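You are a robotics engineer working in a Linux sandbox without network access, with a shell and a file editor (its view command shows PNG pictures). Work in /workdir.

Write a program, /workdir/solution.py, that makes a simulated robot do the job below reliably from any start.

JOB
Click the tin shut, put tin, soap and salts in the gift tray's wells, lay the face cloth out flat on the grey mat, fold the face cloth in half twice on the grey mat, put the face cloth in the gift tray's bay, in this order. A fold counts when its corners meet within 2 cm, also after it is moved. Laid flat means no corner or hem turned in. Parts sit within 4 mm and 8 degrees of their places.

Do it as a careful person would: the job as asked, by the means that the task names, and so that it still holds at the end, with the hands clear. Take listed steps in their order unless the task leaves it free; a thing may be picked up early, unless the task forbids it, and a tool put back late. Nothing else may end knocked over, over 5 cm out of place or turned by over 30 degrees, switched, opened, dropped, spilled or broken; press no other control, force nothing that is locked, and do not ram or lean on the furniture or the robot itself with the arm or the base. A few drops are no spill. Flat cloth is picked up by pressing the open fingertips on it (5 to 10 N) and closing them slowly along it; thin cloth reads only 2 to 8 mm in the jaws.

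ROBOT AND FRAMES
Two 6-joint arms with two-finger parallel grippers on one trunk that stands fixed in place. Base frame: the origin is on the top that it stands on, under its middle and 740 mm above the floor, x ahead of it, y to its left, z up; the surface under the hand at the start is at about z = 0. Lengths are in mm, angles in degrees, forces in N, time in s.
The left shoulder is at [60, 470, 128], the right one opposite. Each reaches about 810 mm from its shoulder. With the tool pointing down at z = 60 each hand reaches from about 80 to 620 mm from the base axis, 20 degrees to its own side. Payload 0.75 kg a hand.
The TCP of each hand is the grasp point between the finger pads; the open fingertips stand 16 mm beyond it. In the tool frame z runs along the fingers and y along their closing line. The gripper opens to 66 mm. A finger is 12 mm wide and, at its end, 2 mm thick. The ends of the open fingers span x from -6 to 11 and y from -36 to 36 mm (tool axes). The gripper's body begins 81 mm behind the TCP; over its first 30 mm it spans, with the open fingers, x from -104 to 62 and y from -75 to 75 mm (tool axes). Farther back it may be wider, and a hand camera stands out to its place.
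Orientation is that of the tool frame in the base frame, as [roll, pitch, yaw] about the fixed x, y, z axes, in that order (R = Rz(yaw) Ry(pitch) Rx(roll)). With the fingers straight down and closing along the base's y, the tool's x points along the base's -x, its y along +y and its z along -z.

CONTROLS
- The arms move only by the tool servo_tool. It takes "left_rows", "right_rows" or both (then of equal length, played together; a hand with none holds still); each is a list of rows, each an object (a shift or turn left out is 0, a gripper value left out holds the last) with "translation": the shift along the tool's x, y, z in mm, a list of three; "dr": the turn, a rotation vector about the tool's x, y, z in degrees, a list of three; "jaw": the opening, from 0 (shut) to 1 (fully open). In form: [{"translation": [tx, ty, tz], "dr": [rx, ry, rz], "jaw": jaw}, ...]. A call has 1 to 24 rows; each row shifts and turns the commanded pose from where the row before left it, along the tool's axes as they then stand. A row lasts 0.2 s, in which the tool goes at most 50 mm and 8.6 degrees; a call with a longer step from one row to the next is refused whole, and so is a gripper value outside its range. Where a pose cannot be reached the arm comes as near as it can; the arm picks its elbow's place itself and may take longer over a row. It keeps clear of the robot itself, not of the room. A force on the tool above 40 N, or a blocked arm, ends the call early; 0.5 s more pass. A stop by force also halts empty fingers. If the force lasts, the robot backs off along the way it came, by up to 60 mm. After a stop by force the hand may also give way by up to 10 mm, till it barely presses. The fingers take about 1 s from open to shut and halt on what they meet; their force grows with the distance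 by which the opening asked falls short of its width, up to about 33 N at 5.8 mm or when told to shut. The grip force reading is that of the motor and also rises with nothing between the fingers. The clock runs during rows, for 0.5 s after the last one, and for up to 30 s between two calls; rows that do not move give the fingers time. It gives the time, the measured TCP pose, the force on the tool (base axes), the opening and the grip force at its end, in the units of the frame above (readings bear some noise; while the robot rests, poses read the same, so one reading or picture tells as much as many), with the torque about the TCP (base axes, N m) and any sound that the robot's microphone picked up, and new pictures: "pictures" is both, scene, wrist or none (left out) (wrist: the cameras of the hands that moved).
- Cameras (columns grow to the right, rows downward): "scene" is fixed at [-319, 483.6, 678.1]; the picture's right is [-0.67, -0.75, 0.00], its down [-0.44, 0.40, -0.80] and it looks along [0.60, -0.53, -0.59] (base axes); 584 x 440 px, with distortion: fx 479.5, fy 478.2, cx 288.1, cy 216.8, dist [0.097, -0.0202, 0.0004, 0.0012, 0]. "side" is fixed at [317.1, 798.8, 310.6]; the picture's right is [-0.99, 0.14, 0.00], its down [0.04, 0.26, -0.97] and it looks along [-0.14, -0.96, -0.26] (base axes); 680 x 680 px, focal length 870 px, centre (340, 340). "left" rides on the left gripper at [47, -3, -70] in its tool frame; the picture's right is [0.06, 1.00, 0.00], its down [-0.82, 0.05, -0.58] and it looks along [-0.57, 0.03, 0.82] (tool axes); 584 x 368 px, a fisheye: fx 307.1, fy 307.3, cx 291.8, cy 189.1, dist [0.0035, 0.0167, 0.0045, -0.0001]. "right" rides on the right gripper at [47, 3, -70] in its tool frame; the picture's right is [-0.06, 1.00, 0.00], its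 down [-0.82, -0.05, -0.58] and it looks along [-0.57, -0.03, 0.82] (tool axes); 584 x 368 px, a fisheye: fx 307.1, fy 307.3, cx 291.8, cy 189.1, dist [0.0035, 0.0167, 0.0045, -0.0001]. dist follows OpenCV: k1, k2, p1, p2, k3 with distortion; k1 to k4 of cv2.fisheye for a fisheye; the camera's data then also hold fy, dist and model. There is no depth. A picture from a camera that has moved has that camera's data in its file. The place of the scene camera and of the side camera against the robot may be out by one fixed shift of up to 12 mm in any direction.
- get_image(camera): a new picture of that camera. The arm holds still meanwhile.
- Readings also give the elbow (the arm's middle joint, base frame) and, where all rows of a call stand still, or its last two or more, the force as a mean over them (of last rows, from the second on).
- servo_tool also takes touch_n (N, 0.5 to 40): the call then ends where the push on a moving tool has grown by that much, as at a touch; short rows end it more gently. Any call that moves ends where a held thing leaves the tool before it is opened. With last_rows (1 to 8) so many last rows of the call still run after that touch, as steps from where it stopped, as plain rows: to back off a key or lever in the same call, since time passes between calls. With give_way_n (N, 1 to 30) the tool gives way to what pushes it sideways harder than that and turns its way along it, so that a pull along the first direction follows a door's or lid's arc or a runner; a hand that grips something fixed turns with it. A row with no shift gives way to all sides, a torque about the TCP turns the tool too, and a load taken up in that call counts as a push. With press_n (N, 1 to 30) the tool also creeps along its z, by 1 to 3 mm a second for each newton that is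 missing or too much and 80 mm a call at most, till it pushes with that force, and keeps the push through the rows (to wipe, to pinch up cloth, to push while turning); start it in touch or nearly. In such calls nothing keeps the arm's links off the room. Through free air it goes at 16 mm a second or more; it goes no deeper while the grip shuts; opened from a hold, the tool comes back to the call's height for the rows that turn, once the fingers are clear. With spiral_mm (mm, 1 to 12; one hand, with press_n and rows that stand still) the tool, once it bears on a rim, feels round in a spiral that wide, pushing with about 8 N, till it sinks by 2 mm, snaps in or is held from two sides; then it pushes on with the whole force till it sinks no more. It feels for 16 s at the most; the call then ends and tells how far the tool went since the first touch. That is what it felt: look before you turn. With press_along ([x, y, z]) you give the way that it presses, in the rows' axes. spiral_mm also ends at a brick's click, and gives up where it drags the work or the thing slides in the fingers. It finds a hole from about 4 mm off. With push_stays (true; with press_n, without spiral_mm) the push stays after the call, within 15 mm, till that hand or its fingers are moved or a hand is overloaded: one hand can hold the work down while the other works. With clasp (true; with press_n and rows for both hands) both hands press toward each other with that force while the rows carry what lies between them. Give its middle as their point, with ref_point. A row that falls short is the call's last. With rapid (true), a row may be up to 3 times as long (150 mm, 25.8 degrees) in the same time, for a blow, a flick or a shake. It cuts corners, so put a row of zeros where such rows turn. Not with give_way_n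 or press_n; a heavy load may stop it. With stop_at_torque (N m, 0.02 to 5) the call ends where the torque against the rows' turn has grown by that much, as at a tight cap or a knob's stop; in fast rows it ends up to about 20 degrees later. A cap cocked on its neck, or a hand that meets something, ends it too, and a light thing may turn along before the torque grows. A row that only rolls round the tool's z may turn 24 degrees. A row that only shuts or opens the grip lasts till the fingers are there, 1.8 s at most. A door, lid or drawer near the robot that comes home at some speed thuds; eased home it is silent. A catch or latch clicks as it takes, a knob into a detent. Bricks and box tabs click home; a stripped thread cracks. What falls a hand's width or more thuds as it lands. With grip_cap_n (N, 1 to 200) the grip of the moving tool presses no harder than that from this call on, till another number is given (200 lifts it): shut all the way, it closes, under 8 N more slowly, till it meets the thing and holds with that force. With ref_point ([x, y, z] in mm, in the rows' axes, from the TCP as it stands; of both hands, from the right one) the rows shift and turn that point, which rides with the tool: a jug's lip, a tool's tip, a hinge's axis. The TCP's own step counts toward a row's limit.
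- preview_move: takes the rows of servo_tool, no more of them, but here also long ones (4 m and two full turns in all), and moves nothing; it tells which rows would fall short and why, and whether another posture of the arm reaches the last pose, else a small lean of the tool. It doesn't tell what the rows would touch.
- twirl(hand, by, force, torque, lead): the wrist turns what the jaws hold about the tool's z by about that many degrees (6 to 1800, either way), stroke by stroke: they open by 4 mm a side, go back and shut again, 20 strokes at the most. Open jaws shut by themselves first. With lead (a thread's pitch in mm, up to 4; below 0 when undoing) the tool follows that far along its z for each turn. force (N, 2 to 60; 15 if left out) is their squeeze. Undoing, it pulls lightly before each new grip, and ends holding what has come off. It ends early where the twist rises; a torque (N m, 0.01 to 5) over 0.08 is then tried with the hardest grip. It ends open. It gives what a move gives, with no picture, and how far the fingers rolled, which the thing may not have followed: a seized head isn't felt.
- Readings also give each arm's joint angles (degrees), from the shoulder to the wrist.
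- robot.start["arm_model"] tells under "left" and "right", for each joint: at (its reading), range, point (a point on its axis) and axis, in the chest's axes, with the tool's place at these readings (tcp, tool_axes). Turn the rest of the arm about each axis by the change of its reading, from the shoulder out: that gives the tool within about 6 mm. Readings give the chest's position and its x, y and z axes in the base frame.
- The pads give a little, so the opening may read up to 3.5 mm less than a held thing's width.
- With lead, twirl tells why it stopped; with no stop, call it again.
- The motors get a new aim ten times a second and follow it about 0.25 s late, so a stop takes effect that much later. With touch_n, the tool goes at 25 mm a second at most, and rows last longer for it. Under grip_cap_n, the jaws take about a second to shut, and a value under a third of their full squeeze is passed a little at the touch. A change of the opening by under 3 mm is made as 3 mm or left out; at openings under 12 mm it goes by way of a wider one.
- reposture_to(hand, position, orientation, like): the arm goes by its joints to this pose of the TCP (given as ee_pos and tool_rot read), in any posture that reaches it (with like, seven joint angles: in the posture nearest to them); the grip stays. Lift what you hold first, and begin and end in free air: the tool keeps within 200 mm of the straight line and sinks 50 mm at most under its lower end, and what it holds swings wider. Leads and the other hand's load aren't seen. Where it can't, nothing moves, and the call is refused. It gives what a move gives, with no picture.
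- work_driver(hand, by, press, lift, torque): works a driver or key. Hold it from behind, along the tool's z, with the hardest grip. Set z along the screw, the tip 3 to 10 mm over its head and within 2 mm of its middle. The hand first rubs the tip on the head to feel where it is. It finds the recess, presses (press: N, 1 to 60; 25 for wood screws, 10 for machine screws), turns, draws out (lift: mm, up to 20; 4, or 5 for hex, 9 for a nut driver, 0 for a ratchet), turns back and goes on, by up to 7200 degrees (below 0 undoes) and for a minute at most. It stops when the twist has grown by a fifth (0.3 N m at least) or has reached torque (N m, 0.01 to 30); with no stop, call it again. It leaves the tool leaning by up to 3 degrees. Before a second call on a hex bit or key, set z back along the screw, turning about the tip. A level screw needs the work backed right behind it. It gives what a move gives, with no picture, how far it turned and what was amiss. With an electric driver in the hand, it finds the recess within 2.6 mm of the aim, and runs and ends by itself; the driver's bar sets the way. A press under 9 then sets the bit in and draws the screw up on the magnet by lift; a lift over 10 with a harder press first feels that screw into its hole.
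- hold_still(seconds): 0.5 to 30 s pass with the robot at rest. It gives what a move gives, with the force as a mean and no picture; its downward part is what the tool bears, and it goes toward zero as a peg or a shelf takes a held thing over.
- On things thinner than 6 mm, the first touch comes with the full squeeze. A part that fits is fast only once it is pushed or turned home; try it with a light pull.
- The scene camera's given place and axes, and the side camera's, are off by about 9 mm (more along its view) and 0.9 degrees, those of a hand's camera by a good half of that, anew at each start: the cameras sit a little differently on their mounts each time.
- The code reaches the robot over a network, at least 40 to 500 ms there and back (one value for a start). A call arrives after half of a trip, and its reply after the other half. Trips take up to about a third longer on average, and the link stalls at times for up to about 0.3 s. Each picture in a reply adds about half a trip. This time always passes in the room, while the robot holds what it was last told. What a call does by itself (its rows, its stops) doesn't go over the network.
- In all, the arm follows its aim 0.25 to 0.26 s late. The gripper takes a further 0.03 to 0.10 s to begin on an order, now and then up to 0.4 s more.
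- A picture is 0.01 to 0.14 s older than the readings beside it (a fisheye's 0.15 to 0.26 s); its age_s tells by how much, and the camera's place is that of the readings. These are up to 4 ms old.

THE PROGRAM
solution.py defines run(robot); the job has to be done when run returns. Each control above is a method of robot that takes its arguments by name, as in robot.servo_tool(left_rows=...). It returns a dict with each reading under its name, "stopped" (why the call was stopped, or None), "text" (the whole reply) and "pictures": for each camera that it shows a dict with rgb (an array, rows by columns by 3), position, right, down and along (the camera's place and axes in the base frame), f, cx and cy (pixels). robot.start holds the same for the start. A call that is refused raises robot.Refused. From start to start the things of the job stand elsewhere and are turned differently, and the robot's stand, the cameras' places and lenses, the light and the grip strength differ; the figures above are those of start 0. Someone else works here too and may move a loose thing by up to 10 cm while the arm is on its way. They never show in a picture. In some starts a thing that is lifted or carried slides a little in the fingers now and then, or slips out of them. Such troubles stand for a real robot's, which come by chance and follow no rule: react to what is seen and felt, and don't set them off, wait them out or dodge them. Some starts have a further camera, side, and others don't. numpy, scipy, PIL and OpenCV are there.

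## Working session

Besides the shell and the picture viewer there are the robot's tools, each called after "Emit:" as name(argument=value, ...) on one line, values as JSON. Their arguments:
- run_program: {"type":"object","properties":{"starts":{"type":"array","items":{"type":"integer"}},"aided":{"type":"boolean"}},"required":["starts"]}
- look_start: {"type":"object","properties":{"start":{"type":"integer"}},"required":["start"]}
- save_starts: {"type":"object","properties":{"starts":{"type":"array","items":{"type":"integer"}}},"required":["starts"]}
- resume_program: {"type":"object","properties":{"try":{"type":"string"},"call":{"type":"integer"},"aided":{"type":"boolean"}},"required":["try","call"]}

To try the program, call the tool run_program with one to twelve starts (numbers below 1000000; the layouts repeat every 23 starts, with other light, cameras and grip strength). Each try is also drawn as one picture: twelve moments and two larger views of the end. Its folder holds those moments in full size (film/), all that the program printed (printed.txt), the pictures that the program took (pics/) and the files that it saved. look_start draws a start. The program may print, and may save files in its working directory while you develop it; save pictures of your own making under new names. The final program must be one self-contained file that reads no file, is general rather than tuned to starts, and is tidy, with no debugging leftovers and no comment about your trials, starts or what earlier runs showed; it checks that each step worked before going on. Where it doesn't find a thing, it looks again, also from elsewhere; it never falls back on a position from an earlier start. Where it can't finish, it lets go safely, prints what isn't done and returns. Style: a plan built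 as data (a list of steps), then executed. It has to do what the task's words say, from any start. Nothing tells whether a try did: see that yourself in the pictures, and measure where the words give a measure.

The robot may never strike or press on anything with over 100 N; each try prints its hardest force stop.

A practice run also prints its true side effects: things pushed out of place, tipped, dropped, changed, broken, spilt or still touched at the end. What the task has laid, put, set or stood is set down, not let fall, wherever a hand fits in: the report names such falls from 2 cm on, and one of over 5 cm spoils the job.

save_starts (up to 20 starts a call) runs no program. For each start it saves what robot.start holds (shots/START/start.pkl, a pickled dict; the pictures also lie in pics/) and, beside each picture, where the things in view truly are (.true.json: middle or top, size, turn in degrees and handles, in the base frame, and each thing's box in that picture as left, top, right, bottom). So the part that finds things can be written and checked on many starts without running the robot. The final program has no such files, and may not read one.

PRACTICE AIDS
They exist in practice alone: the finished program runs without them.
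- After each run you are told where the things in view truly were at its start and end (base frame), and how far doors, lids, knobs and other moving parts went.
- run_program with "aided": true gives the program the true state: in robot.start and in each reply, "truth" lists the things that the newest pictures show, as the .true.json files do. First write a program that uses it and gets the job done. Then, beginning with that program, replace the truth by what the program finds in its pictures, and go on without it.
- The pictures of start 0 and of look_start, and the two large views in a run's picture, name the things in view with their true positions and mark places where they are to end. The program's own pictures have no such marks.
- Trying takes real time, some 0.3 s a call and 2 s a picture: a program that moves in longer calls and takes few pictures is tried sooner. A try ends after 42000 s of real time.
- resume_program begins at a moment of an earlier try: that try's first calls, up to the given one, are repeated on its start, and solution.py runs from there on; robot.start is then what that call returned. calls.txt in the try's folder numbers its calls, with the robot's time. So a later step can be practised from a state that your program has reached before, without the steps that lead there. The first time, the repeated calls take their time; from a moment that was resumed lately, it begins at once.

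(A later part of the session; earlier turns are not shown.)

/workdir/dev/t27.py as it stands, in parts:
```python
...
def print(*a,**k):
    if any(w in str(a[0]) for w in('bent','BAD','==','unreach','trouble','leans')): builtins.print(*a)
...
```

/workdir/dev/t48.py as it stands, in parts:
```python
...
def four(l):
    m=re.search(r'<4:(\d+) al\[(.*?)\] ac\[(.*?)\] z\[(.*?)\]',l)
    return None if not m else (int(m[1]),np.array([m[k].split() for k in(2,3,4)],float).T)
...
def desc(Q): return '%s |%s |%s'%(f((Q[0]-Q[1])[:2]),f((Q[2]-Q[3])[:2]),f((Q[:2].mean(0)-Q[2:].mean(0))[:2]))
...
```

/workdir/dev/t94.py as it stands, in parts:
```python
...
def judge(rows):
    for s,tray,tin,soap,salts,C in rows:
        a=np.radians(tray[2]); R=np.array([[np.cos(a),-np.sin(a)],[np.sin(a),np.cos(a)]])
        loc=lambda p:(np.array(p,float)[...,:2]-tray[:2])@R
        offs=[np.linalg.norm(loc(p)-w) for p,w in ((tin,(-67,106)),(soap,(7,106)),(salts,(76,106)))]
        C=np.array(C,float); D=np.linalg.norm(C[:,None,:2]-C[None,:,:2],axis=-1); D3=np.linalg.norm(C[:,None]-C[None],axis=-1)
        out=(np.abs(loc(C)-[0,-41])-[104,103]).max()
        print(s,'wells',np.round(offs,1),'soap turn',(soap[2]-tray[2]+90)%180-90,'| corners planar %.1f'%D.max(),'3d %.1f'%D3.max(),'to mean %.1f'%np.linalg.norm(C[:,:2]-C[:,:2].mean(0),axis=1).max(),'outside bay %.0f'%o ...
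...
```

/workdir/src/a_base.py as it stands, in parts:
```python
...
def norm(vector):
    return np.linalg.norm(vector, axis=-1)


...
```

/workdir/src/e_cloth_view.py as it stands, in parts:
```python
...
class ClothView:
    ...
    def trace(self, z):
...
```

```bash
cd /workdir; cat dev/t48.py; cat dev/t86.py; cat dev/t90.py
```

```text
import sys,re,glob,numpy as np
np.set_printoptions(suppress=True,linewidth=200,precision=1)
def q(l): return np.array([[int(x) for x in m] for m in re.findall(r'(-?\d+),(-?\d+),(-?\d+)',l)[:4]],float)
def four(l):
    m=re.search(r'<4:(\d+) al\[(.*?)\] ac\[(.*?)\] z\[(.*?)\]',l)
    return None if not m else (int(m[1]),np.array([m[k].split() for k in(2,3,4)],float).T)
f=lambda v:' '.join('%3.0f'%x for x in np.ravel(v))
def desc(Q): return '%s |%s |%s'%(f((Q[0]-Q[1])[:2]),f((Q[2]-Q[3])[:2]),f((Q[:2].mean(0)-Q[2:].mean(0))[:2]))
import os; TAGS=os.environ.get('T','bay').split(',')
print('start variant         | fold1 R(s,x) L(s,x) | max c0-c1 | c2-c3 | mov-lie  z0 || bay max ...'); R=[]
for run in sys.argv[1:]:
  for d in sorted(glob.glob('/workdir/runs/%03d_*'%int(run)),key=lambda d:int(d.split('start')[1])):
    T=[l[1:].strip() for l in open(d+'/trace.txt') if l.startswith('!')]; g=lambda t:[l for l in T if l.startswith(t)]
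    row='%3s %-16s'%(d.split('start')[1],' '.join(g('V')[0].split()[2:]) if g('V') else '')
    D=[l for l in g('done') if not four(l)]
    if D: Q=q(D[-1]); a,b=Q[1]-Q[0],Q[2]-Q[3]; row+='|'+f([a[1],a[0],b[1],b[0]])
    else: row+='|'+' '*15
    for tag in (g('wiped') or g('done'),*(g(t) for t in TAGS)):
        if tag and four(tag[-1]): m,Q=four(tag[-1]); row+=' ||%3d: %s z%2d'%(m,desc(Q),Q[0,2])
    print(row,*g('trouble'),*g('could'))
import sys,re,glob,numpy as np
exec(open('/workdir/dev/t48.py').read().split('import os')[0])
M=[];B=[]
for run in sys.argv[1:]:
  for d in sorted(glob.glob('/workdir/runs/%03d_*'%int(run))):
    T=[l[1:].strip() for l in open(d+'/trace.txt') if l.startswith('!')]; g=lambda t:[l for l in T if l.startswith(t)]
    if g('wiped') and g('free') and four(g('wiped')[-1]) and four(g('free')[-1]): M.append(four(g('wiped')[-1])[1][:,:2]); B.append(four(g('free')[-1])[1][:,:2])
M=np.array(M);B=np.array(B); mx=lambda Q:np.linalg.norm(Q[:,:,None]-Q[:,None],axis=-1).max((1,2))
print(len(M))
rng=np.random.default_rng(0)
print('dp\\dt',*['%12d'%t for t in range(-2,10,2)])
for dp in range(-2,9,2):
    row=[]
    for dt in range(-2,10,2):
        ok=[];mm=[];bb=[]
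        for k in range(60):
            s=np.zeros((len(M),4,2)); s[:,:2]=np.array([dp,dt])+rng.normal(0,2,(len(M),1,2))
            m,b=mx(M+s),mx(B+s+rng.normal(0,1,B.shape)); ok.append(((m<=20)&(b<=20)).mean()); mm.append((m<=20).mean()); bb.append((b<=20).mean())
        row.append('%3.0f(%3.0f,%3.0f)'%(100*np.mean(ok),100*np.mean(mm),100*np.mean(bb)))
    print('%5d'%dp,*row)
import sys,re,glob,itertools,numpy as np
exec(open('/workdir/dev/t48.py').read().split('import os')[0])
np.set_printoptions(precision=2)
vec=lambda Q:np.r_[(Q[:2].mean(0)-Q[2:].mean(0))[:2],(Q[0]-Q[1])[:2],(Q[2]-Q[3])[:2]]
def cor(v): m,A,B=v[...,:2],v[...,2:4],v[...,4:]; return np.stack([m+A/2,m-A/2,B/2,-B/2],-2)
M=[];B=[];run=[]
for r in sys.argv[1:]:
  for d in sorted(glob.glob('/workdir/runs/%03d_*'%int(r))):
    T=[l[1:].strip() for l in open(d+'/trace.txt') if l.startswith('!')]; g=lambda t:[l for l in T if l.startswith(t)]
    if g('wiped') and g('free') and four(g('wiped')[-1]) and four(g('free')[-1]): M.append(vec(four(g('wiped')[-1])[1])); B.append(vec(four(g('free')[-1])[1])); run.append(int(r))
M=np.array(M);B=np.array(B);run=np.array(run)
for r in np.unique(run): print(r,'mat',M[run==r].mean(0),M[run==r].std(0),'pack',(B-M)[run==r].mean(0),(B-M)[run==r].std(0))
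X=M-M.mean(0); D=B-M; K=np.linalg.solve(X.T@X+150*np.eye(6),X.T@(D-D.mean(0))); E=D-D.mean(0)-X@K; print(K.T); print('resid',E.std(0))
N=M.copy()
for r in np.unique(run): N[run==r,:2]-=N[run==r,:2].mean(0)
N[:,2:]-=N[:,2:].mean(0)
rng=np.random.default_rng(0); n=6000
S=N[rng.integers(len(N),size=n)]*0.93+rng.normal(size=(n,6))@np.linalg.cholesky(np.cov(N.T)).T*0.45; R=E[rng.integers(len(N),size=n)]*1.05+rng.normal(size=(n,6))@np.linalg.cholesky(np.cov(E.T)).T*0.45
def mx(v): Q=cor(v); return np.linalg.norm(Q[:,:,None]-Q[:,None],axis=-1).max((1,2))
def ev(p,t,s,o,d=0,kp=1,km=1):
    m=S*km+np.r_[p,t,M[:,2:].mean(0)+np.array([s,1.2*s+o+d/2,s,1.2*s-o+d/2])]; b=m+(D.mean(0)+(m-M.mean(0))@K+R)*kp
    a,c=mx(m)<=20,mx(b)<=20; return (a&c).mean(),a.mean(),c.mean()
print('mean',M.mean(0))
res=sorted(((ev(*k),k) for k in itertools.product((-6,-4.5,-3,-1.5),(0,1.5,3,4.5),(-3,-2,-1,0,1),(-3,-1.5,0,1.5))),reverse=True)
for r,k in res[:8]: print(k,np.round(r,3))
k=res[0][1]
for d in(-8,-4,0,4): print('odiff',d,np.round(max(ev(k[0],k[1],k[2]+s,k[3],d) for s in(-1,0,1,2)),3))
print('half pack',ev(*k,kp=.5),'no pack',ev(*k,kp=0),'mat noise .7',ev(*k,km=.7))
```

```bash
cd /workdir; cat > dev/ends.py <<'E'
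# unaided end states: start -> (cloth middle, own corners)
ENDS={72:{
20:((286,124),[[236,190,40],[228,202,32],[234,202,24],[228,192,9]]),
21:((222,246),[[150,296,33],[146,304,18],[157,311,14],[156,300,10]]),
22:((241,197),[[161,218,30],[146,217,20],[149,215,14],[156,207,9]]),
322:((302,203),[[285,288,35],[288,297,19],[294,295,12],[288,288,9]]),
326:((161,207),[[97,262,42],[91,270,28],[101,273,20],[97,257,19]]),
306:((259,223),[[197,281,30],[184,288,16],[194,291,12],[197,280,9]]),
308:((228,244),[[237,330,28],[245,338,20],[244,330,14],[236,328,10]]),
311:((183,190),[[117,246,30],[103,254,19],[113,256,15],[119,252,9]]),
312:((272,161),[[187,184,31],[175,178,19],[182,189,17],[190,184,9]]),
316:((314,99),[[322,184,30],[329,195,21],[331,190,15],[322,187,9]]),
317:((349,188),[[296,254,32],[284,260,19],[296,264,17],[281,249,15]]),
327:((332,232),[[258,274,32],[245,279,21],[254,283,16],[250,265,13]]),
}}
E
cat > dev/t95.py <<'E'
import sys,re,glob,numpy as np
exec(open('/workdir/dev/t48.py').read().split('import os')[0]); exec(open('/workdir/dev/ends.py').read())
B=[]
for d in sorted(glob.glob('/workdir/runs/071_*')):
    T=[l[1:].strip() for l in open(d+'/trace.txt') if l.startswith('!  free')]; B.append(four(T[-1])[1][:,:2])
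n=len(B)
for r in map(int,sys.argv[1:]):
  for s,(m,C) in ENDS[r].items():
    C=np.array(C,float); o=C[:,:2].mean(0)-m; a=np.arctan2(o[1],o[0])-np.pi/4
    al=np.array([np.cos(a),np.sin(a)]); ac=np.array([al[1],-al[0]]); Q=(C[:,:2]-C[:,:2].mean(0))@np.array([al,ac]).T
    print('%4d %4.1f'%(s,np.linalg.norm(Q[:,None]-Q,axis=-1).max()),desc(Q)); B.append(Q)
B=np.array(B); print('71',desc(B[:n].mean(0))); print('un',desc(B[n:].mean(0)))
mx=lambda Q:np.linalg.norm(Q[...,:,None,:]-Q[...,None,:,:],axis=-1).max((-1,-2))
rng=np.random.default_rng(0); print('dp\\dt',*['%5d'%t for t in range(-4,7,2)])
for dp in range(-6,5,2):
    row=[]
    for dt in range(-4,7,2):
        s=np.zeros((300,len(B),4,2)); s[:,:,:2]=np.array([dp,dt])+rng.normal(0,1.5,(300,len(B),1,2))
        row.append('%5.0f'%(100*(mx(B+s+rng.normal(0,1,s.shape))<=20).mean()))
    print('%5d'%dp,*row)
E
python3 dev/t95.py 72; python3 dev/t86.py 71; python3 dev/t90.py 71 | tail -15
```

```text
  20 14.4 -11  10 | 11   5 | -1   1
  21 16.6  -8   3 | 11   2 | -5  -9
  22 15.0  -8  13 | 11  -1 |  5   4
 322 11.4  -9   3 |  9   1 | -2  -4
 326 16.5  -8   6 | 16   5 |  1  -5
 306 15.3  -7  13 | 11  -3 | -1  -5
 308 13.5 -11   2 |  8   3 |  4  -3
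 311 16.1  -9  13 |  4  -6 | -4  -6
 312 16.2  -1  13 |  8  -4 | -2  -7
 316 13.0 -12   4 |  9   3 | -0  -1
 317 21.2  -5  12 | 16  14 |  1   1
 327 18.4  -9  11 | 16   9 |  3   0
71 -10   3 | 11   0 |  3  -4
un  -8   9 | 11   2 | -0  -3
dp\dt    -4    -2     0     2     4     6
   -6    69    77    82    82    81    77
   -4    74    84    89    91    91    88
   -2    76    85    91    93    93    91
    0    72    83    89    91    92    90
    2    64    74    82    85    86    83
    4    49    60    68    72    73    72
12
dp\dt           -2            0            2            4            6            8
   -2  82( 97, 84)  90( 98, 91)  89( 95, 94)  86( 90, 95)  78( 82, 94)  67( 72, 92)
    0  76( 99, 77)  85(100, 85)  87( 96, 90)  84( 92, 91)  74( 84, 88)  68( 77, 87)
    2  63(100, 63)  74(100, 74)  76( 97, 78)  72( 92, 79)  66( 85, 78)  60( 77, 77)
    4  47(100, 47)  53( 99, 54)  58( 97, 59)  55( 90, 61)  53( 83, 63)  46( 71, 61)
    6  34( 97, 34)  36( 94, 36)  38( 91, 40)  39( 84, 45)  39( 74, 47)  36( 62, 46)
    8  21( 87, 22)  23( 84, 24)  27( 80, 29)  26( 70, 29)  28( 61, 32)  28( 47, 33)
resid [1.68 2.38 2.17 2.55 1.87 4.51]
mean [ -1.88   1.62 -12.     4.08   6.92   8.83]
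(-4.5, 4.5, -2, 0) [0.95 0.99 0.96]
(-4.5, 4.5, -2, -1.5) [0.94 0.99 0.96]
(-4.5, 3, -2, 0) [0.94 1.   0.95]
(-4.5, 3, -2, 1.5) [0.94 0.99 0.94]
(-3, 4.5, -2, 0) [0.94 0.99 0.94]
(-4.5, 4.5, -2, 1.5) [0.94 0.98 0.95]
(-3, 4.5, -1, 0) [0.94 0.98 0.95]
(-3, 4.5, -2, -1.5) [0.94 0.99 0.94]
odiff -8 [0.95 1.   0.95]
odiff -4 [0.96 0.99 0.96]
odiff 0 [0.95 0.99 0.96]
odiff 4 [0.92 0.96 0.95]
half pack (np.float64(0.9835), np.float64(0.9863333333333333), np.float64(0.9945)) no pack (np.float64(0.9863333333333333), np.float64(0.9863333333333333), np.float64(0.9863333333333333)) mat noise .7 (np.float64(0.987), np.float64(0.9998333333333334), np.float64(0.9871666666666666))
```

Emit:
run_program(starts=[346,347,348,353,355,356,359,360,361,364,351,365])

```text
start 346: the program ran to its end; ended at 513 s after 186 calls; force stops 0; side effects: none; picture: runs/073_start346/film.png
truly, at the start (base frame, mm): scrub tin middle [242.0, 87.0, 23.0], turned 88.0 degrees; soap bar middle [340.0, 181.0, 20.0], turned 80.0 degrees; bath salt tube middle [244.0, 187.0, 37.0], turned 88.0 degrees; tin lid middle [339.0, 85.0, 12.0], turned 88.0 degrees; face cloth middle [306.0, -437.0, 22.0], its own corners [[272.0, -508.0, 3.0], [355.0, -454.0, 3.0], [352.0, -302.0, 3.0], [209.0, -481.0, 4.0]], 33% lying open; grey mat top [185.0, -110.0, 0.0], turned 90.0 degrees; gift tray's bay top [297.0, 135.0, 6.0], turned 88.0 degrees; gift tray middle [256.0, 136.0, 12.0], turned 88.0 degrees
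truly, at the end (base frame, mm): scrub tin middle [148.0, 73.0, 29.0], turned 87.0 degrees; soap bar middle [149.0, 146.0, 28.0], turned 88.0 degrees; bath salt tube middle [152.0, 216.0, 37.0], turned 86.0 degrees; tin lid middle [148.0, 73.0, 44.0], turned 89.0 degrees; face cloth middle [293.0, 126.0, 22.0], its own corners [[245.0, 198.0, 30.0], [244.0, 210.0, 18.0], [244.0, 200.0, 12.0], [244.0, 194.0, 9.0]], 24% lying open; grey mat top [185.0, -110.0, 0.0], turned 90.0 degrees; gift tray's bay top [297.0, 135.0, 6.0], turned 88.0 degrees; gift tray middle [256.0, 136.0, 12.0], turned 88.0 degrees; cotton bud pot middle [675.0, -380.0, 48.0], turned -75.0 degrees; jar candle middle [665.0, -500.0, 45.0], turned -100.0 degrees

start 347: the program ran to its end; ended at 460 s after 179 calls; force stops 0; side effects: none; picture: runs/073_start347/film.png
truly, at the start (base frame, mm): scrub tin middle [237.0, 244.0, 23.0], turned 31.0 degrees; soap bar middle [369.0, 215.0, 20.0], turned 23.0 degrees; bath salt tube middle [322.0, 298.0, 37.0], turned 31.0 degrees; tin lid middle [289.0, 162.0, 12.0], turned 31.0 degrees; face cloth middle [350.0, -419.0, 20.0], its own corners [[304.0, -480.0, 3.0], [398.0, -448.0, 3.0], [419.0, -292.0, 3.0], [246.0, -448.0, 4.0]], 35% lying open; grey mat top [185.0, -110.0, 0.0], turned 90.0 degrees; gift tray's bay top [307.0, 225.0, 6.0], turned 31.0 degrees; gift tray middle [286.0, 260.0, 12.0], turned 31.0 degrees; cotton bud pot middle [675.0, -380.0, 48.0], turned -75.0 degrees
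truly, at the end (base frame, mm): scrub tin middle [173.0, 317.0, 29.0], turned 26.0 degrees; soap bar middle [238.0, 355.0, 28.0], turned 32.0 degrees; bath salt tube middle [297.0, 390.0, 37.0], turned 31.0 degrees; tin lid middle [173.0, 317.0, 44.0], turned 31.0 degrees; face cloth middle [316.0, 218.0, 20.0], its own corners [[233.0, 244.0, 29.0], [225.0, 252.0, 21.0], [230.0, 255.0, 15.0], [230.0, 241.0, 9.0]], 26% lying open; grey mat top [185.0, -110.0, 0.0], turned 90.0 degrees; gift tray's bay top [307.0, 225.0, 6.0], turned 31.0 degrees; gift tray middle [286.0, 260.0, 12.0], turned 31.0 degrees; cotton bud pot middle [675.0, -380.0, 48.0], turned -75.0 degrees; jar candle middle [665.0, -500.0, 45.0], turned -100.0 degrees

start 348: the program ran to its end; ended at 407 s after 165 calls; force stops 0; side effects: none; picture: runs/073_start348/film.png
truly, at the start (base frame, mm): scrub tin middle [267.0, 243.0, 23.0], turned -96.0 degrees; soap bar middle [163.0, 155.0, 20.0], turned -104.0 degrees; bath salt tube middle [259.0, 143.0, 37.0], turned -96.0 degrees; tin lid middle [170.0, 251.0, 12.0], turned -96.0 degrees; face cloth middle [283.0, -552.0, 21.0], its own corners [[271.0, -627.0, 5.0], [336.0, -551.0, 3.0], [285.0, -411.0, 3.0], [194.0, -623.0, 4.0]], 34% lying open; grey mat top [185.0, -210.0, 0.0], turned 90.0 degrees; gift tray's bay top [209.0, 198.0, 6.0], turned -96.0 degrees; gift tray middle [250.0, 194.0, 12.0], turned -96.0 degrees
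truly, at the end (base frame, mm): scrub tin middle [363.0, 251.0, 29.0], turned -100.0 degrees; soap bar middle [355.0, 177.0, 28.0], turned -96.0 degrees; bath salt tube middle [347.0, 108.0, 37.0], turned -96.0 degrees; tin lid middle [363.0, 251.0, 44.0], turned -96.0 degrees; face cloth middle [208.0, 190.0, 18.0], its own corners [[172.0, 266.0, 31.0], [155.0, 276.0, 19.0], [162.0, 273.0, 13.0], [155.0, 257.0, 10.0]], 26% lying open; grey mat top [185.0, -210.0, 0.0], turned 90.0 degrees; gift tray's bay top [209.0, 198.0, 6.0], turned -96.0 degrees; gift tray middle [250.0, 194.0, 12.0], turned -96.0 degrees

start 353: the program ran to its end; ended at 534 s after 210 calls; force stops 0; side effects: none; picture: runs/073_start353/film.png
truly, at the start (base frame, mm): scrub tin middle [213.0, 35.0, 23.0], turned 41.0 degrees; soap bar middle [349.0, 29.0, 20.0], turned 33.0 degrees; bath salt tube middle [287.0, 102.0, 37.0], turned 41.0 degrees; tin lid middle [279.0, -37.0, 12.0], turned 41.0 degrees; face cloth middle [294.0, -451.0, 21.0], its own corners [[263.0, -521.0, 5.0], [346.0, -465.0, 3.0], [330.0, -313.0, 3.0], [199.0, -499.0, 6.0]], 34% lying open; grey mat top [185.0, -160.0, 0.0], turned 90.0 degrees; gift tray's bay top [286.0, 28.0, 6.0], turned 41.0 degrees
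truly, at the end (base frame, mm): scrub tin middle [141.0, 95.0, 29.0], turned 32.0 degrees; soap bar middle [199.0, 144.0, 28.0], turned 40.0 degrees; bath salt tube middle [252.0, 186.0, 37.0], turned 28.0 degrees; tin lid middle [141.0, 95.0, 44.0], turned 35.0 degrees; face cloth middle [295.0, 8.0, 21.0], its own corners [[212.0, 18.0, 45.0], [202.0, 21.0, 27.0], [206.0, 30.0, 21.0], [210.0, 16.0, 16.0]], 26% lying open; grey mat top [185.0, -160.0, 0.0], turned 90.0 degrees; gift tray's bay top [287.0, 24.0, 6.0], turned 40.0 degrees; gift tray middle [261.0, 56.0, 12.0], turned 40.0 degrees; cotton bud pot middle [675.0, -430.0, 48.0], turned -75.0 degrees

start 355: the program ran to its end; ended at 465 s after 171 calls; force stops 0; side effects: none; picture: runs/073_start355/film.png
truly, at the start (base frame, mm): scrub tin middle [221.0, 225.0, 23.0], turned -8.0 degrees; soap bar middle [304.0, 118.0, 20.0], turned -16.0 degrees; bath salt tube middle [320.0, 213.0, 37.0], turned -8.0 degrees; tin lid middle [209.0, 129.0, 12.0], turned -8.0 degrees; face cloth middle [302.0, -391.0, 21.0], its own corners [[282.0, -464.0, 8.0], [356.0, -397.0, 3.0], [315.0, -250.0, 3.0], [216.0, -455.0, 5.0]], 33% lying open; grey mat top [185.0, -110.0, 0.0], turned 90.0 degrees; gift tray's bay top [263.0, 166.0, 6.0], turned -8.0 degrees; gift tray middle [269.0, 206.0, 12.0], turned -8.0 degrees
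truly, at the end (base frame, mm): scrub tin middle [218.0, 321.0, 29.0], turned -12.0 degrees; soap bar middle [290.0, 311.0, 28.0], turned -8.0 degrees; bath salt tube middle [360.0, 299.0, 37.0], turned -9.0 degrees; tin lid middle [218.0, 321.0, 44.0], turned -9.0 degrees; face cloth middle [261.0, 163.0, 22.0], its own corners [[218.0, 237.0, 44.0], [216.0, 248.0, 34.0], [213.0, 241.0, 29.0], [220.0, 234.0, 15.0]], 25% lying open; grey mat top [185.0, -110.0, 0.0], turned 90.0 degrees; gift tray's bay top [263.0, 166.0, 6.0], turned -8.0 degrees; gift tray middle [269.0, 206.0, 12.0], turned -8.0 degrees; cotton bud pot middle [675.0, -380.0, 48.0], turned -75.0 degrees; jar candle middle [665.0, -500.0, 45.0], turned -100.0 degrees

start 356: the program ran to its end; ended at 487 s after 166 calls; force stops 0; side effects: none; picture: runs/073_start356/film.png
truly, at the start (base frame, mm): scrub tin middle [231.0, 211.0, 23.0], turned -39.0 degrees; soap bar middle [249.0, 76.0, 20.0], turned -47.0 degrees; bath salt tube middle [311.0, 150.0, 37.0], turned -39.0 degrees; tin lid middle [172.0, 134.0, 12.0], turned -39.0 degrees; face cloth middle [285.0, -480.0, 23.0], its own corners [[284.0, -554.0, 6.0], [335.0, -471.0, 3.0], [251.0, -342.0, 3.0], [225.0, -563.0, 4.0]], 31% lying open; grey mat top [185.0, -210.0, 0.0], turned 90.0 degrees; gift tray's bay top [237.0, 138.0, 6.0], turned -39.0 degrees; gift tray middle [263.0, 170.0, 12.0], turned -39.0 degrees
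truly, at the end (base frame, mm): scrub tin middle [276.0, 294.0, 29.0], turned -39.0 degrees; soap bar middle [333.0, 248.0, 28.0], turned -39.0 degrees; bath salt tube middle [388.0, 206.0, 37.0], turned -39.0 degrees; tin lid middle [276.0, 294.0, 44.0], turned -37.0 degrees; face cloth middle [226.0, 135.0, 19.0], its own corners [[221.0, 230.0, 27.0], [222.0, 233.0, 12.0], [238.0, 227.0, 15.0], [233.0, 218.0, 9.0]], 27% lying open; grey mat top [185.0, -210.0, 0.0], turned 90.0 degrees; gift tray's bay top [237.0, 138.0, 6.0], turned -39.0 degrees; gift tray middle [263.0, 170.0, 12.0], turned -39.0 degrees

start 359: the program ran to its end; ended at 537 s after 208 calls; force stops 0; side effects: none; picture: runs/073_start359/film.png
truly, at the start (base frame, mm): scrub tin middle [348.0, 163.0, 23.0], turned 146.0 degrees; soap bar middle [318.0, 296.0, 20.0], turned 138.0 degrees; bath salt tube middle [264.0, 217.0, 37.0], turned 146.0 degrees; tin lid middle [400.0, 245.0, 12.0], turned 146.0 degrees; face cloth middle [316.0, -392.0, 22.0], its own corners [[303.0, -464.0, 8.0], [368.0, -389.0, 3.0], [295.0, -251.0, 3.0], [242.0, -471.0, 4.0]], 33% lying open; grey mat top [185.0, -110.0, 0.0], turned 90.0 degrees; gift tray's bay top [336.0, 235.0, 6.0], turned 146.0 degrees; gift tray middle [313.0, 201.0, 12.0], turned 146.0 degrees
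truly, at the end (base frame, mm): scrub tin middle [308.0, 76.0, 29.0], turned 146.0 degrees; soap bar middle [246.0, 119.0, 28.0], turned 146.0 degrees; bath salt tube middle [189.0, 157.0, 37.0], turned 141.0 degrees; tin lid middle [308.0, 76.0, 44.0], turned 148.0 degrees; face cloth middle [334.0, 225.0, 21.0], its own corners [[338.0, 311.0, 29.0], [330.0, 317.0, 13.0], [353.0, 314.0, 15.0], [344.0, 308.0, 9.0]], 26% lying open; grey mat top [185.0, -110.0, 0.0], turned 90.0 degrees; gift tray's bay top [335.0, 235.0, 6.0], turned 146.0 degrees; gift tray middle [312.0, 201.0, 12.0], turned 146.0 degrees; cotton bud pot middle [675.0, -380.0, 48.0], turned -75.0 degrees; jar candle middle [665.0, -500.0, 45.0], turned -100.0 degrees

start 360: the program ran to its end; ended at 506 s after 188 calls; force stops 0; side effects: none; picture: runs/073_start360/film.png
truly, at the start (base frame, mm): scrub tin middle [225.0, 52.0, 23.0], turned 45.0 degrees; soap bar middle [361.0, 55.0, 20.0], turned 37.0 degrees; bath salt tube middle [295.0, 124.0, 37.0], turned 45.0 degrees; tin lid middle [295.0, -15.0, 12.0], turned 45.0 degrees; face cloth middle [323.0, -411.0, 21.0], its own corners [[309.0, -487.0, 7.0], [379.0, -418.0, 3.0], [335.0, -269.0, 3.0], [246.0, -479.0, 4.0]], 34% lying open; grey mat top [185.0, -110.0, 0.0], turned 90.0 degrees; gift tray's bay top [298.0, 50.0, 6.0], turned 45.0 degrees; gift tray middle [269.0, 79.0, 12.0], turned 45.0 degrees
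truly, at the end (base frame, mm): scrub tin middle [151.0, 114.0, 29.0], turned 37.0 degrees; soap bar middle [208.0, 164.0, 28.0], turned 43.0 degrees; bath salt tube middle [257.0, 212.0, 37.0], turned 49.0 degrees; tin lid middle [151.0, 114.0, 44.0], turned 38.0 degrees; face cloth middle [295.0, 41.0, 18.0], its own corners [[307.0, 128.0, 32.0], [307.0, 138.0, 18.0], [315.0, 134.0, 14.0], [312.0, 127.0, 9.0]], 26% lying open; grey mat top [185.0, -110.0, 0.0], turned 90.0 degrees; gift tray's bay top [301.0, 52.0, 6.0], turned 43.0 degrees; gift tray middle [273.0, 82.0, 12.0], turned 43.0 degrees; cotton bud pot middle [675.0, -380.0, 48.0], turned -75.0 degrees; jar candle middle [665.0, -500.0, 45.0], turned -100.0 degrees

start 361: the program ran to its end; ended at 428 s after 169 calls; force stops 0; side effects: none; picture: runs/073_start361/film.png
truly, at the start (base frame, mm): scrub tin middle [281.0, 268.0, 23.0], turned -102.0 degrees; soap bar middle [169.0, 191.0, 20.0], turned -110.0 degrees; bath salt tube middle [263.0, 169.0, 37.0], turned -102.0 degrees; tin lid middle [185.0, 285.0, 12.0], turned -102.0 degrees; face cloth middle [328.0, -442.0, 23.0], its own corners [[316.0, -513.0, 3.0], [380.0, -440.0, 3.0], [316.0, -302.0, 3.0], [244.0, -512.0, 4.0]], 32% lying open; grey mat top [185.0, -110.0, 0.0], turned 90.0 degrees; gift tray's bay top [219.0, 229.0, 6.0], turned -102.0 degrees; gift tray middle [259.0, 221.0, 12.0], turned -102.0 degrees
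truly, at the end (base frame, mm): scrub tin middle [377.0, 265.0, 29.0], turned -103.0 degrees; soap bar middle [362.0, 193.0, 28.0], turned -102.0 degrees; bath salt tube middle [347.0, 126.0, 37.0], turned -101.0 degrees; tin lid middle [377.0, 265.0, 44.0], turned -101.0 degrees; face cloth middle [218.0, 229.0, 20.0], its own corners [[180.0, 305.0, 30.0], [177.0, 317.0, 17.0], [175.0, 308.0, 10.0], [182.0, 303.0, 9.0]], 26% lying open; grey mat top [185.0, -110.0, 0.0], turned 90.0 degrees; gift tray's bay top [219.0, 229.0, 6.0], turned -102.0 degrees; gift tray middle [259.0, 221.0, 12.0], turned -102.0 degrees

start 364: the program ran to its end; ended at 547 s after 194 calls; force stops 0; side effects: none; picture: runs/073_start364/film.png
truly, at the start (base frame, mm): scrub tin middle [145.0, 180.0, 23.0], turned 111.0 degrees; soap bar middle [197.0, 306.0, 20.0], turned 103.0 degrees; bath salt tube middle [107.0, 272.0, 37.0], turned 111.0 degrees; tin lid middle [235.0, 217.0, 12.0], turned 111.0 degrees; face cloth middle [306.0, -510.0, 22.0], its own corners [[280.0, -579.0, 7.0], [360.0, -519.0, 3.0], [319.0, -368.0, 3.0], [214.0, -569.0, 4.0]], 33% lying open; grey mat top [135.0, -160.0, 0.0], turned 90.0 degrees; gift tray's bay top [176.0, 246.0, 6.0], turned 111.0 degrees; gift tray middle [138.0, 231.0, 12.0], turned 111.0 degrees; cotton bud pot middle [625.0, -430.0, 48.0], turned -75.0 degrees
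truly, at the end (base frame, mm): scrub tin middle [65.0, 130.0, 29.0], turned 108.0 degrees; soap bar middle [37.0, 199.0, 28.0], turned 111.0 degrees; bath salt tube middle [12.0, 263.0, 37.0], turned 110.0 degrees; tin lid middle [65.0, 130.0, 44.0], turned 111.0 degrees; face cloth middle [180.0, 237.0, 18.0], its own corners [[104.0, 283.0, 31.0], [94.0, 285.0, 15.0], [98.0, 287.0, 10.0], [109.0, 279.0, 9.0]], 26% lying open; grey mat top [135.0, -160.0, 0.0], turned 90.0 degrees; gift tray's bay top [176.0, 246.0, 6.0], turned 111.0 degrees; gift tray middle [138.0, 231.0, 12.0], turned 111.0 degrees; cotton bud pot middle [625.0, -430.0, 48.0], turned -75.0 degrees; jar candle middle [615.0, -550.0, 45.0], turned -100.0 degrees

start 351: the program ran to its end; ended at 542 s after 188 calls; force stops 0; side effects: none; picture: runs/073_start351/film.png
truly, at the start (base frame, mm): scrub tin middle [285.0, 184.0, 23.0], turned -172.0 degrees; soap bar middle [176.0, 264.0, 20.0], turned 180.0 degrees; bath salt tube middle [186.0, 169.0, 37.0], turned -172.0 degrees; tin lid middle [270.0, 280.0, 12.0], turned -172.0 degrees; face cloth middle [277.0, -406.0, 22.0], its own corners [[249.0, -476.0, 6.0], [329.0, -418.0, 3.0], [301.0, -267.0, 3.0], [179.0, -457.0, 4.0]], 33% lying open; grey mat top [185.0, -110.0, 0.0], turned 90.0 degrees; gift tray's bay top [229.0, 230.0, 6.0], turned -172.0 degrees; gift tray middle [234.0, 189.0, 12.0], turned -172.0 degrees
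truly, at the end (base frame, mm): scrub tin middle [316.0, 94.0, 29.0], turned -173.0 degrees; soap bar middle [240.0, 83.0, 28.0], turned -173.0 degrees; bath salt tube middle [172.0, 75.0, 37.0], turned -173.0 degrees; tin lid middle [316.0, 94.0, 44.0], turned -170.0 degrees; face cloth middle [230.0, 224.0, 21.0], its own corners [[161.0, 279.0, 30.0], [156.0, 279.0, 16.0], [167.0, 291.0, 14.0], [166.0, 279.0, 11.0]], 25% lying open; grey mat top [185.0, -110.0, 0.0], turned 90.0 degrees; gift tray's bay top [229.0, 230.0, 6.0], turned -172.0 degrees; gift tray middle [234.0, 189.0, 12.0], turned -172.0 degrees; cotton bud pot middle [675.0, -380.0, 48.0], turned -75.0 degrees; jar candle middle [665.0, -500.0, 45.0], turned -100.0 degrees

start 365: the program ran to its end; ended at 511 s after 193 calls; force stops 0; side effects: none; picture: runs/073_start365/film.png
truly, at the start (base frame, mm): scrub tin middle [237.0, 86.0, 23.0], turned 91.0 degrees; soap bar middle [329.0, 185.0, 20.0], turned 83.0 degrees; bath salt tube middle [233.0, 186.0, 37.0], turned 91.0 degrees; tin lid middle [334.0, 89.0, 12.0], turned 91.0 degrees; face cloth middle [276.0, -354.0, 21.0], its own corners [[263.0, -429.0, 5.0], [332.0, -355.0, 3.0], [277.0, -213.0, 3.0], [189.0, -424.0, 4.0]], 34% lying open; grey mat top [185.0, -60.0, 0.0], turned 90.0 degrees; gift tray's bay top [289.0, 137.0, 6.0], turned 91.0 degrees; gift tray middle [248.0, 136.0, 12.0], turned 91.0 degrees; cotton bud pot middle [675.0, -330.0, 48.0], turned -75.0 degrees
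truly, at the end (base frame, mm): scrub tin middle [141.0, 65.0, 29.0], turned 85.0 degrees; soap bar middle [141.0, 140.0, 28.0], turned 91.0 degrees; bath salt tube middle [139.0, 208.0, 37.0], turned 92.0 degrees; tin lid middle [141.0, 65.0, 44.0], turned 91.0 degrees; face cloth middle [290.0, 129.0, 20.0], its own corners [[228.0, 191.0, 27.0], [227.0, 204.0, 21.0], [229.0, 198.0, 14.0], [241.0, 192.0, 9.0]], 25% lying open; grey mat top [185.0, -60.0, 0.0], turned 90.0 degrees; gift tray's bay top [287.0, 134.0, 6.0], turned 91.0 degrees; gift tray middle [246.0, 133.0, 12.0], turned 91.0 degrees
```

```bash
cd /workdir; cat > tmp/r73.py <<'E'
R=[
(346,(256,136,88),(148,73),(149,146,88),(152,216),[[245,198,30],[244,210,18],[244,200,12],[244,194,9]],(293,126)),
(347,(286,260,31),(173,317),(238,355,32),(297,390),[[233,244,29],[225,252,21],[230,255,15],[230,241,9]],(316,218)),
(348,(250,194,-96),(363,251),(355,177,-96),(347,108),[[172,266,31],[155,276,19],[162,273,13],[155,257,10]],(208,190)),
(353,(261,56,40),(141,95),(199,144,40),(252,186),[[212,18,45],[202,21,27],[206,30,21],[210,16,16]],(295,8)),
(355,(269,206,-8),(218,321),(290,311,-8),(360,299),[[218,237,44],[216,248,34],[213,241,29],[220,234,15]],(261,163)),
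(356,(263,170,-39),(276,294),(333,248,-39),(388,206),[[221,230,27],[222,233,12],[238,227,15],[233,218,9]],(226,135)),
(359,(312,201,146),(308,76),(246,119,146),(189,157),[[338,311,29],[330,317,13],[353,314,15],[344,308,9]],(334,225)),
(360,(273,82,43),(151,114),(208,164,43),(257,212),[[307,128,32],[307,138,18],[315,134,14],[312,127,9]],(295,41)),
(361,(259,221,-102),(377,265),(362,193,-102),(347,126),[[180,305,30],[177,317,17],[175,308,10],[182,303,9]],(218,229)),
(364,(138,231,111),(65,130),(37,199,111),(12,263),[[104,283,31],[94,285,15],[98,287,10],[109,279,9]],(180,237)),
(351,(234,189,-172),(316,94),(240,83,-173),(172,75),[[161,279,30],[156,279,16],[167,291,14],[166,279,11]],(230,224)),
(365,(246,133,91),(141,65),(141,140,91),(139,208),[[228,191,27],[227,204,21],[229,198,14],[241,192,9]],(290,129)),
]
import sys; sys.path.insert(0,'dev')
from t94 import judge
judge([r[:6] for r in R])
open('dev/ends.py','a').write('ENDS[73]=%r\n'%{r[0]:(r[6],r[5]) for r in R})
E
python3 tmp/r73.py; python3 dev/t95.py 72 73 | tail -21; cat runs/073_*/printed.txt
```

```text
346 wells [0.4 1.5 0.8] soap turn 0 | corners planar 16.0 3d 21.4 to mean 9.5 outside bay -30
347 wells [1.2 0.8 0.4] soap turn 1 | corners planar 14.0 3d 20.4 to mean 7.0 outside bay -37
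348 wells [1.6 1.1 0.8] soap turn 0 | corners planar 19.7 3d 28.5 to mean 12.5 outside bay -32
353 wells [1.  2.4 0.9] soap turn 0 | corners planar 14.6 3d 29.1 to mean 8.9 outside bay -36
355 wells [0.9 1.2 1.7] soap turn 0 | corners planar 14.6 3d 29.2 to mean 8.0 outside bay -28
356 wells [1.7 2.1 1.6] soap turn 0 | corners planar 18.6 3d 24.7 to mean 10.1 outside bay -32
359 wells [0.4 2.2 1.6] soap turn 0 | corners planar 23.2 3d 23.3 to mean 12.1 outside bay -27
360 wells [0.7 2.2 1. ] soap turn 0 | corners planar 12.1 3d 23.6 to mean 7.0 outside bay -38
361 wells [0.6 1.2 1.4] soap turn 0 | corners planar 14.9 3d 21.2 to mean 8.9 outside bay -27
364 wells [2.  0.7 1. ] soap turn 0 | corners planar 16.2 3d 22.9 to mean 9.0 outside bay -37
351 wells [1.1 1.8 2.1] soap turn -1 | corners planar 16.3 3d 20.9 to mean 10.1 outside bay -34
365 wells [0.9 2.2 0.9] soap turn 0 | corners planar 18.4 3d 22.2 to mean 10.6 outside bay -33
 346 16.0 -12   3 |  6  -1 |  7  -1
 347 14.0 -11   4 | 13   6 |  0  -1
 348 19.7  -6  19 | 17   3 |  7   3
 353 14.6  -8   6 | 14   5 | -2  -3
 355 14.6 -10   5 |  5  -9 |  5  -1
 356 18.6  -3   1 | 10  -3 | -4 -16
 359 23.2   2  10 | 11   1 | -9 -12
 360 12.1  -6   8 |  7  -4 | -4  -6
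 361 14.9 -10   7 |  3  -8 |  5  -2
 364 16.2  -4   9 | 10  -9 |  2  -4
 351 16.3  -0   5 | 12   2 | -5  -8
 365 18.4 -13   2 |  5 -12 |  2  -8
71 -10   3 | 11   0 |  3  -4
un  -7   8 | 10  -0 |  0  -4
dp\dt    -4    -2     0     2     4     6
   -6    66    74    78    80    79    77
   -4    71    80    85    87    88    86
   -2    71    82    88    90    91    90
    0    68    80    86    90    90    89
    2    60    72    80    84    86    85
    4    48    58    68    74    76    76
```

```bash
cd /workdir; python3 - <<'E'
import glob,re,collections
n=0;ev=[];fs=[]
for r in (51,65,66,68,69,70,71):
  for d in sorted(glob.glob('runs/%03d_*'%r)):
    try: T=open(d+'/trace.txt').read().splitlines()
    except: continue
    n+=1; k=next((i for i,l in enumerate(T) if l.startswith('! step')),len(T))
    for i,l in enumerate(T[:k]):
        if 'left the tool' in l or l.startswith('! again') or 'thud' in l: ev.append((d[5:],l[:170]))
    for i,l in enumerate(T):
        if 'stopped' in l and 'left the tool' not in l: fs.append((d[5:],T[i-1][:130],l[:260],T[i+1][:130]))
print(n,len(ev))
for e in ev: print(*e)
print(len(fs))
for f in fs[-8:]: print(*f,sep='\n   ')
E
```

```text
84 36
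051_start101 #58 t135.5 w422 L [260.6 218.9  73.3] F[ 0.  0. -1.] g0.0/26 ['left'] stopped in row 9 (left hand): the held thing left the tool; the commanded pose is now the measured o
051_start101 ! again the soap
051_start104 #58 t142.4 w393 L [270.2 229.9  74.2] F[ 1. -1.  2.] g0.0/26 ['left'] stopped in row 12 (left hand): the held thing left the tool; the commanded pose is now the measured 
051_start104 ! again the soap
051_start107 ! again the salts
051_start88 ! again the soap
051_start88 ! again the salts
065_start163 ! again the salts
065_start163 ! again the salts
065_start163 ! again the salts
065_start163 ! again the salts
065_start163 ! again the salts
065_start163 ! again the salts
065_start167 #62 t174.1 w283 L [197.3 235.3  72.2] F[ 1. -1.  0.] g0.0/19 ['left'] stopped in row 5 (left hand): the held thing left the tool; the commanded pose is now the measured o
065_start167 ! again the soap
065_start171 ! again the tin
065_start171 #68 t205.5 w312 L [399.8 219.4  79.3] F[-2.  2. -1.] g0.0/21 ['left'] stopped in row 5 (left hand): the held thing left the tool; the commanded pose is now the measured o
065_start171 ! again the tin
065_start174 #58 t138.0 w222 L [197.9 269.7  70.5] F[-1. -1. -0.] g0.0/26 ['left'] stopped in row 14 (left hand): the held thing left the tool; the commanded pose is now the measured 
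065_start174 ! again the soap
065_start174 ! again the soap
065_start180 ! again the tin
066_start189 ! again the soap
066_start189 ! again the soap
066_start190 ! again the soap
066_start199 ! again the salts
066_start199 ! again the salts
066_start199 ! again the salts
066_start199 ! again the salts
066_start199 ! again the salts
066_start199 ! again the salts
070_start271 ! again the soap
071_start279 #58 t147.8 w244 L [241.2 202.1  73.5] F[ 0. -0.  0.] g0.0/14 ['left'] stopped in row 8 (left hand): the held thing left the tool; the commanded pose is now the measured o
071_start279 ! again the soap
071_start291 #66 t160.3 w279 L [211.8 161.7  60.4] F[ 0. -2.  1.] g0.0/22  stopped in row 13 (left hand): the held thing left the tool; the commanded pose is now the measured one
071_start291 ! again the soap
9
051_start88
   #179 t431.2 w1475 R [ 192.2 -276.8   29.4] F[-0.  1.  4.] g60.4/0  
   #180 t433.6 w1498 R [ 191.9 -281.1   18.4] F[-2.  2.  1.] g48.4/0  stops so far: 1, the hardest at 47 N | stopped in row 8 (right hand): the force on the tool passed its limit at 47 N (the readings are from after the stop); the commanded pose is now the measur
   #181 t436.9 w1538 R [ 194.5 -280.3   19.6] F[2. 0. 7.] g7.0/22  stops so far: 1, the hardest at 47 N
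065_start175
   #157 t381.1 w727 R [ 192.1 -262.4   29.1] F[ 2. -0.  3.] g60.1/0  
   #158 t383.5 w738 R [ 193.1 -267.5   17.6] F[0. 2. 2.] g50.2/0  stops so far: 1, the hardest at 53 N | stopped in row 8 (right hand): the force on the tool passed its limit at 53 N (the readings are from after the stop); the commanded pose is now the measured o
   #159 t386.8 w764 R [ 195.1 -264.7   19. ] F[0. 0. 9.] g8.9/26  stops so far: 1, the hardest at 53 N
065_start180
   #182 t503.7 w1079 R [ 191.9 -277.7   29.1] F[-0.  0.  4.] g60.0/0  
   #183 t506.3 w1089 R [ 191.6 -282.    18.5] F[0. 1. 2.] g49.0/0  stops so far: 1, the hardest at 49 N | stopped in row 8 (right hand): the force on the tool passed its limit at 49 N (the readings are from after the stop); the commanded pose is now the measured 
   #184 t509.5 w1113 R [ 193.  -280.8   19.1] F[-1. -1.  9.] g9.6/19  stops so far: 1, the hardest at 49 N
066_start163
   #153 t355.9 w880 R [ 200.  -255.9   31. ] F[0. 0. 3.] g60.5/0  
   #154 t358.2 w891 R [ 200.6 -260.8   19.4] F[ 0. -0.  0.] g47.0/0  stops so far: 1, the hardest at 47 N | stopped in row 8 (right hand): the force on the tool passed its limit at 47 N (the readings are from after the stop); the commanded pose is now the measure
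   #155 t361.4 w930 R [ 202.5 -257.5   20.7] F[-0. -0. 12.] g10.5/26  stops so far: 1, the hardest at 47 N
066_start192
   #154 t357.3 w801 R [ 204.2 -266.2   32.4] F[0. 1. 4.] g60.2/0  
   #155 t359.6 w811 R [ 204.4 -270.5   19.4] F[-1.  1.  2.] g31.1/1  stops so far: 1, the hardest at 47 N | stopped in row 8 (right hand): the force on the tool passed its limit at 47 N (the readings are from after the stop); the commanded pose is now the measure
   #156 t367.4 w882 R [ 206.7 -267.7   20.3] F[ 0.  2. 10.] g7.7/13  stops so far: 1, the hardest at 47 N
068_start232
   #158 t366.9 w934 R [ 189.  -252.2   31.9] F[1. 1. 3.] g59.8/0  
   #159 t369.2 w955 R [ 189.3 -256.    19.4] F[0. 3. 1.] g48.1/0  stops so far: 1, the hardest at 48 N | stopped in row 8 (right hand): the force on the tool passed its limit at 48 N (the readings are from after the stop); the commanded pose is now the measured o
   #160 t372.6 w997 R [ 192.  -253.5   22.3] F[1. 1. 8.] g8.0/32  stops so far: 1, the hardest at 48 N
068_start248
   #148 t382.3 w961 R [ 186.1 -258.7   29.8] F[0. 1. 4.] g60.0/0  
   #149 t384.8 w978 R [ 186.1 -262.9   18.2] F[-1.  1.  1.] g30.6/2  stops so far: 1, the hardest at 49 N | stopped in row 8 (right hand): the force on the tool passed its limit at 49 N (the readings are from after the stop); the commanded pose is now the measure
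   #150 t387.8 w1027 R [ 188.2 -260.1   18.7] F[-2.  0. 10.] g8.6/33  stops so far: 1, the hardest at 49 N
070_start271
   #146 t345.6 w721 R [ 190.  -270.1   29.3] F[0. 1. 4.] g60.5/0  
   #147 t348.0 w734 R [ 189.1 -275.5   17.9] F[-1. -1.  2.] g48.4/0  stops so far: 1, the hardest at 47 N | stopped in row 8 (right hand): the force on the tool passed its limit at 47 N (the readings are from after the stop); the commanded pose is now the measure
   #148 t351.6 w759 R [ 191.3 -271.3   19. ] F[-1.  1. 10.] g9.9/20  stops so far: 1, the hardest at 47 N
```

```bash
cd /workdir; cat > dev/t96.py <<'E'
import sys,itertools,io,contextlib
with contextlib.redirect_stdout(io.StringIO()): exec(open('/workdir/dev/t95.py').read().split('mx=lambda')[0])
vec=lambda Q:np.r_[(Q[:2].mean(0)-Q[2:].mean(0)),(Q[0]-Q[1]),(Q[2]-Q[3])]
def cor(v): m,A,B=v[...,:2],v[...,2:4],v[...,4:]; return np.stack([m+A/2,m-A/2,B/2,-B/2],-2)
def mx(v): Q=cor(v); return np.linalg.norm(Q[:,:,None]-Q[:,None],axis=-1).max((1,2))
V=np.array([vec(b) for b in B]); M=[]
for d in sorted(glob.glob('/workdir/runs/071_*')):
    T=[l[1:].strip() for l in open(d+'/trace.txt') if l.startswith('!  wiped')]; M.append(vec(four(T[-1])[1][:,:2]))
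M=np.array(M); print('bay',V.mean(0),V.std(0)); print('mat',M.mean(0),M.std(0)); print(np.round(np.corrcoef(V.T),1))
rng=np.random.default_rng(0); G=lambda X,k:rng.multivariate_normal(X.mean(0),np.cov(X.T)*k,20000)
b,m=G(V,1.0),G(M,1.2)
def ev(p,t,s,a,c):
    d=np.r_[p,t,s,a,s,c]; return (mx(b+d)<=20).mean(),(mx(m+d)<=20).mean()
print('now',ev(0,0,0,0,0))
res=sorted(((np.prod(ev(*k)),k) for k in itertools.product((-3,-1.5,0),(0,1.5,3),(-2,-1,0),(-4,-2,0),(-2,0,2))),reverse=True)
for r,k in res[:8]: print(k,'%.3f'%r,np.round(np.array(ev(*k))*100))
for k in [(0,2,0,0,0),(-1.5,2,0,0,0),(-1.5,2,-1,-1.2,-1.2),(-1.5,2,0,-2,0)]: print(k,np.round(np.array(ev(*k))*100))
E
python3 dev/t96.py 72 73
```

```text
bay [ 1.  -4.  -8.3  6.  10.3 -0. ] [4.1 4.6 3.7 4.7 3.8 5.7]
mat [ -1.9   1.6 -12.    4.1   6.9   8.8] [2.2 3.4 2.2 2.7 2.3 3.4]
[[ 1.   0.6 -0.5 -0.1  0.  -0.1]
 [ 0.6  1.  -0.5  0.4  0.   0.2]
 [-0.5 -0.5  1.   0.4  0.3  0. ]
 [-0.1  0.4  0.4  1.   0.2  0. ]
 [ 0.   0.   0.3  0.2  1.   0.6]
 [-0.1  0.2  0.   0.   0.6  1. ]]
now (np.float64(0.87235), np.float64(0.9621))
(-1.5, 1.5, -1, -2, -2) 0.897 [92. 97.]
(-1.5, 3, -1, -2, -2) 0.897 [93. 96.]
(-1.5, 3, -1, -4, -2) 0.896 [93. 96.]
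(-1.5, 3, 0, -2, -2) 0.894 [93. 96.]
(-1.5, 1.5, 0, -2, -2) 0.894 [92. 97.]
(-1.5, 1.5, -1, -4, -2) 0.893 [92. 97.]
(-1.5, 3, 0, -4, -2) 0.892 [93. 96.]
(0, 1.5, -1, -2, -2) 0.891 [91. 98.]
(0, 2, 0, 0, 0) [90. 95.]
(-1.5, 2, 0, 0, 0) [91. 94.]
(-1.5, 2, -1, -1.2, -1.2) [93. 96.]
(-1.5, 2, 0, -2, 0) [91. 95.]
```

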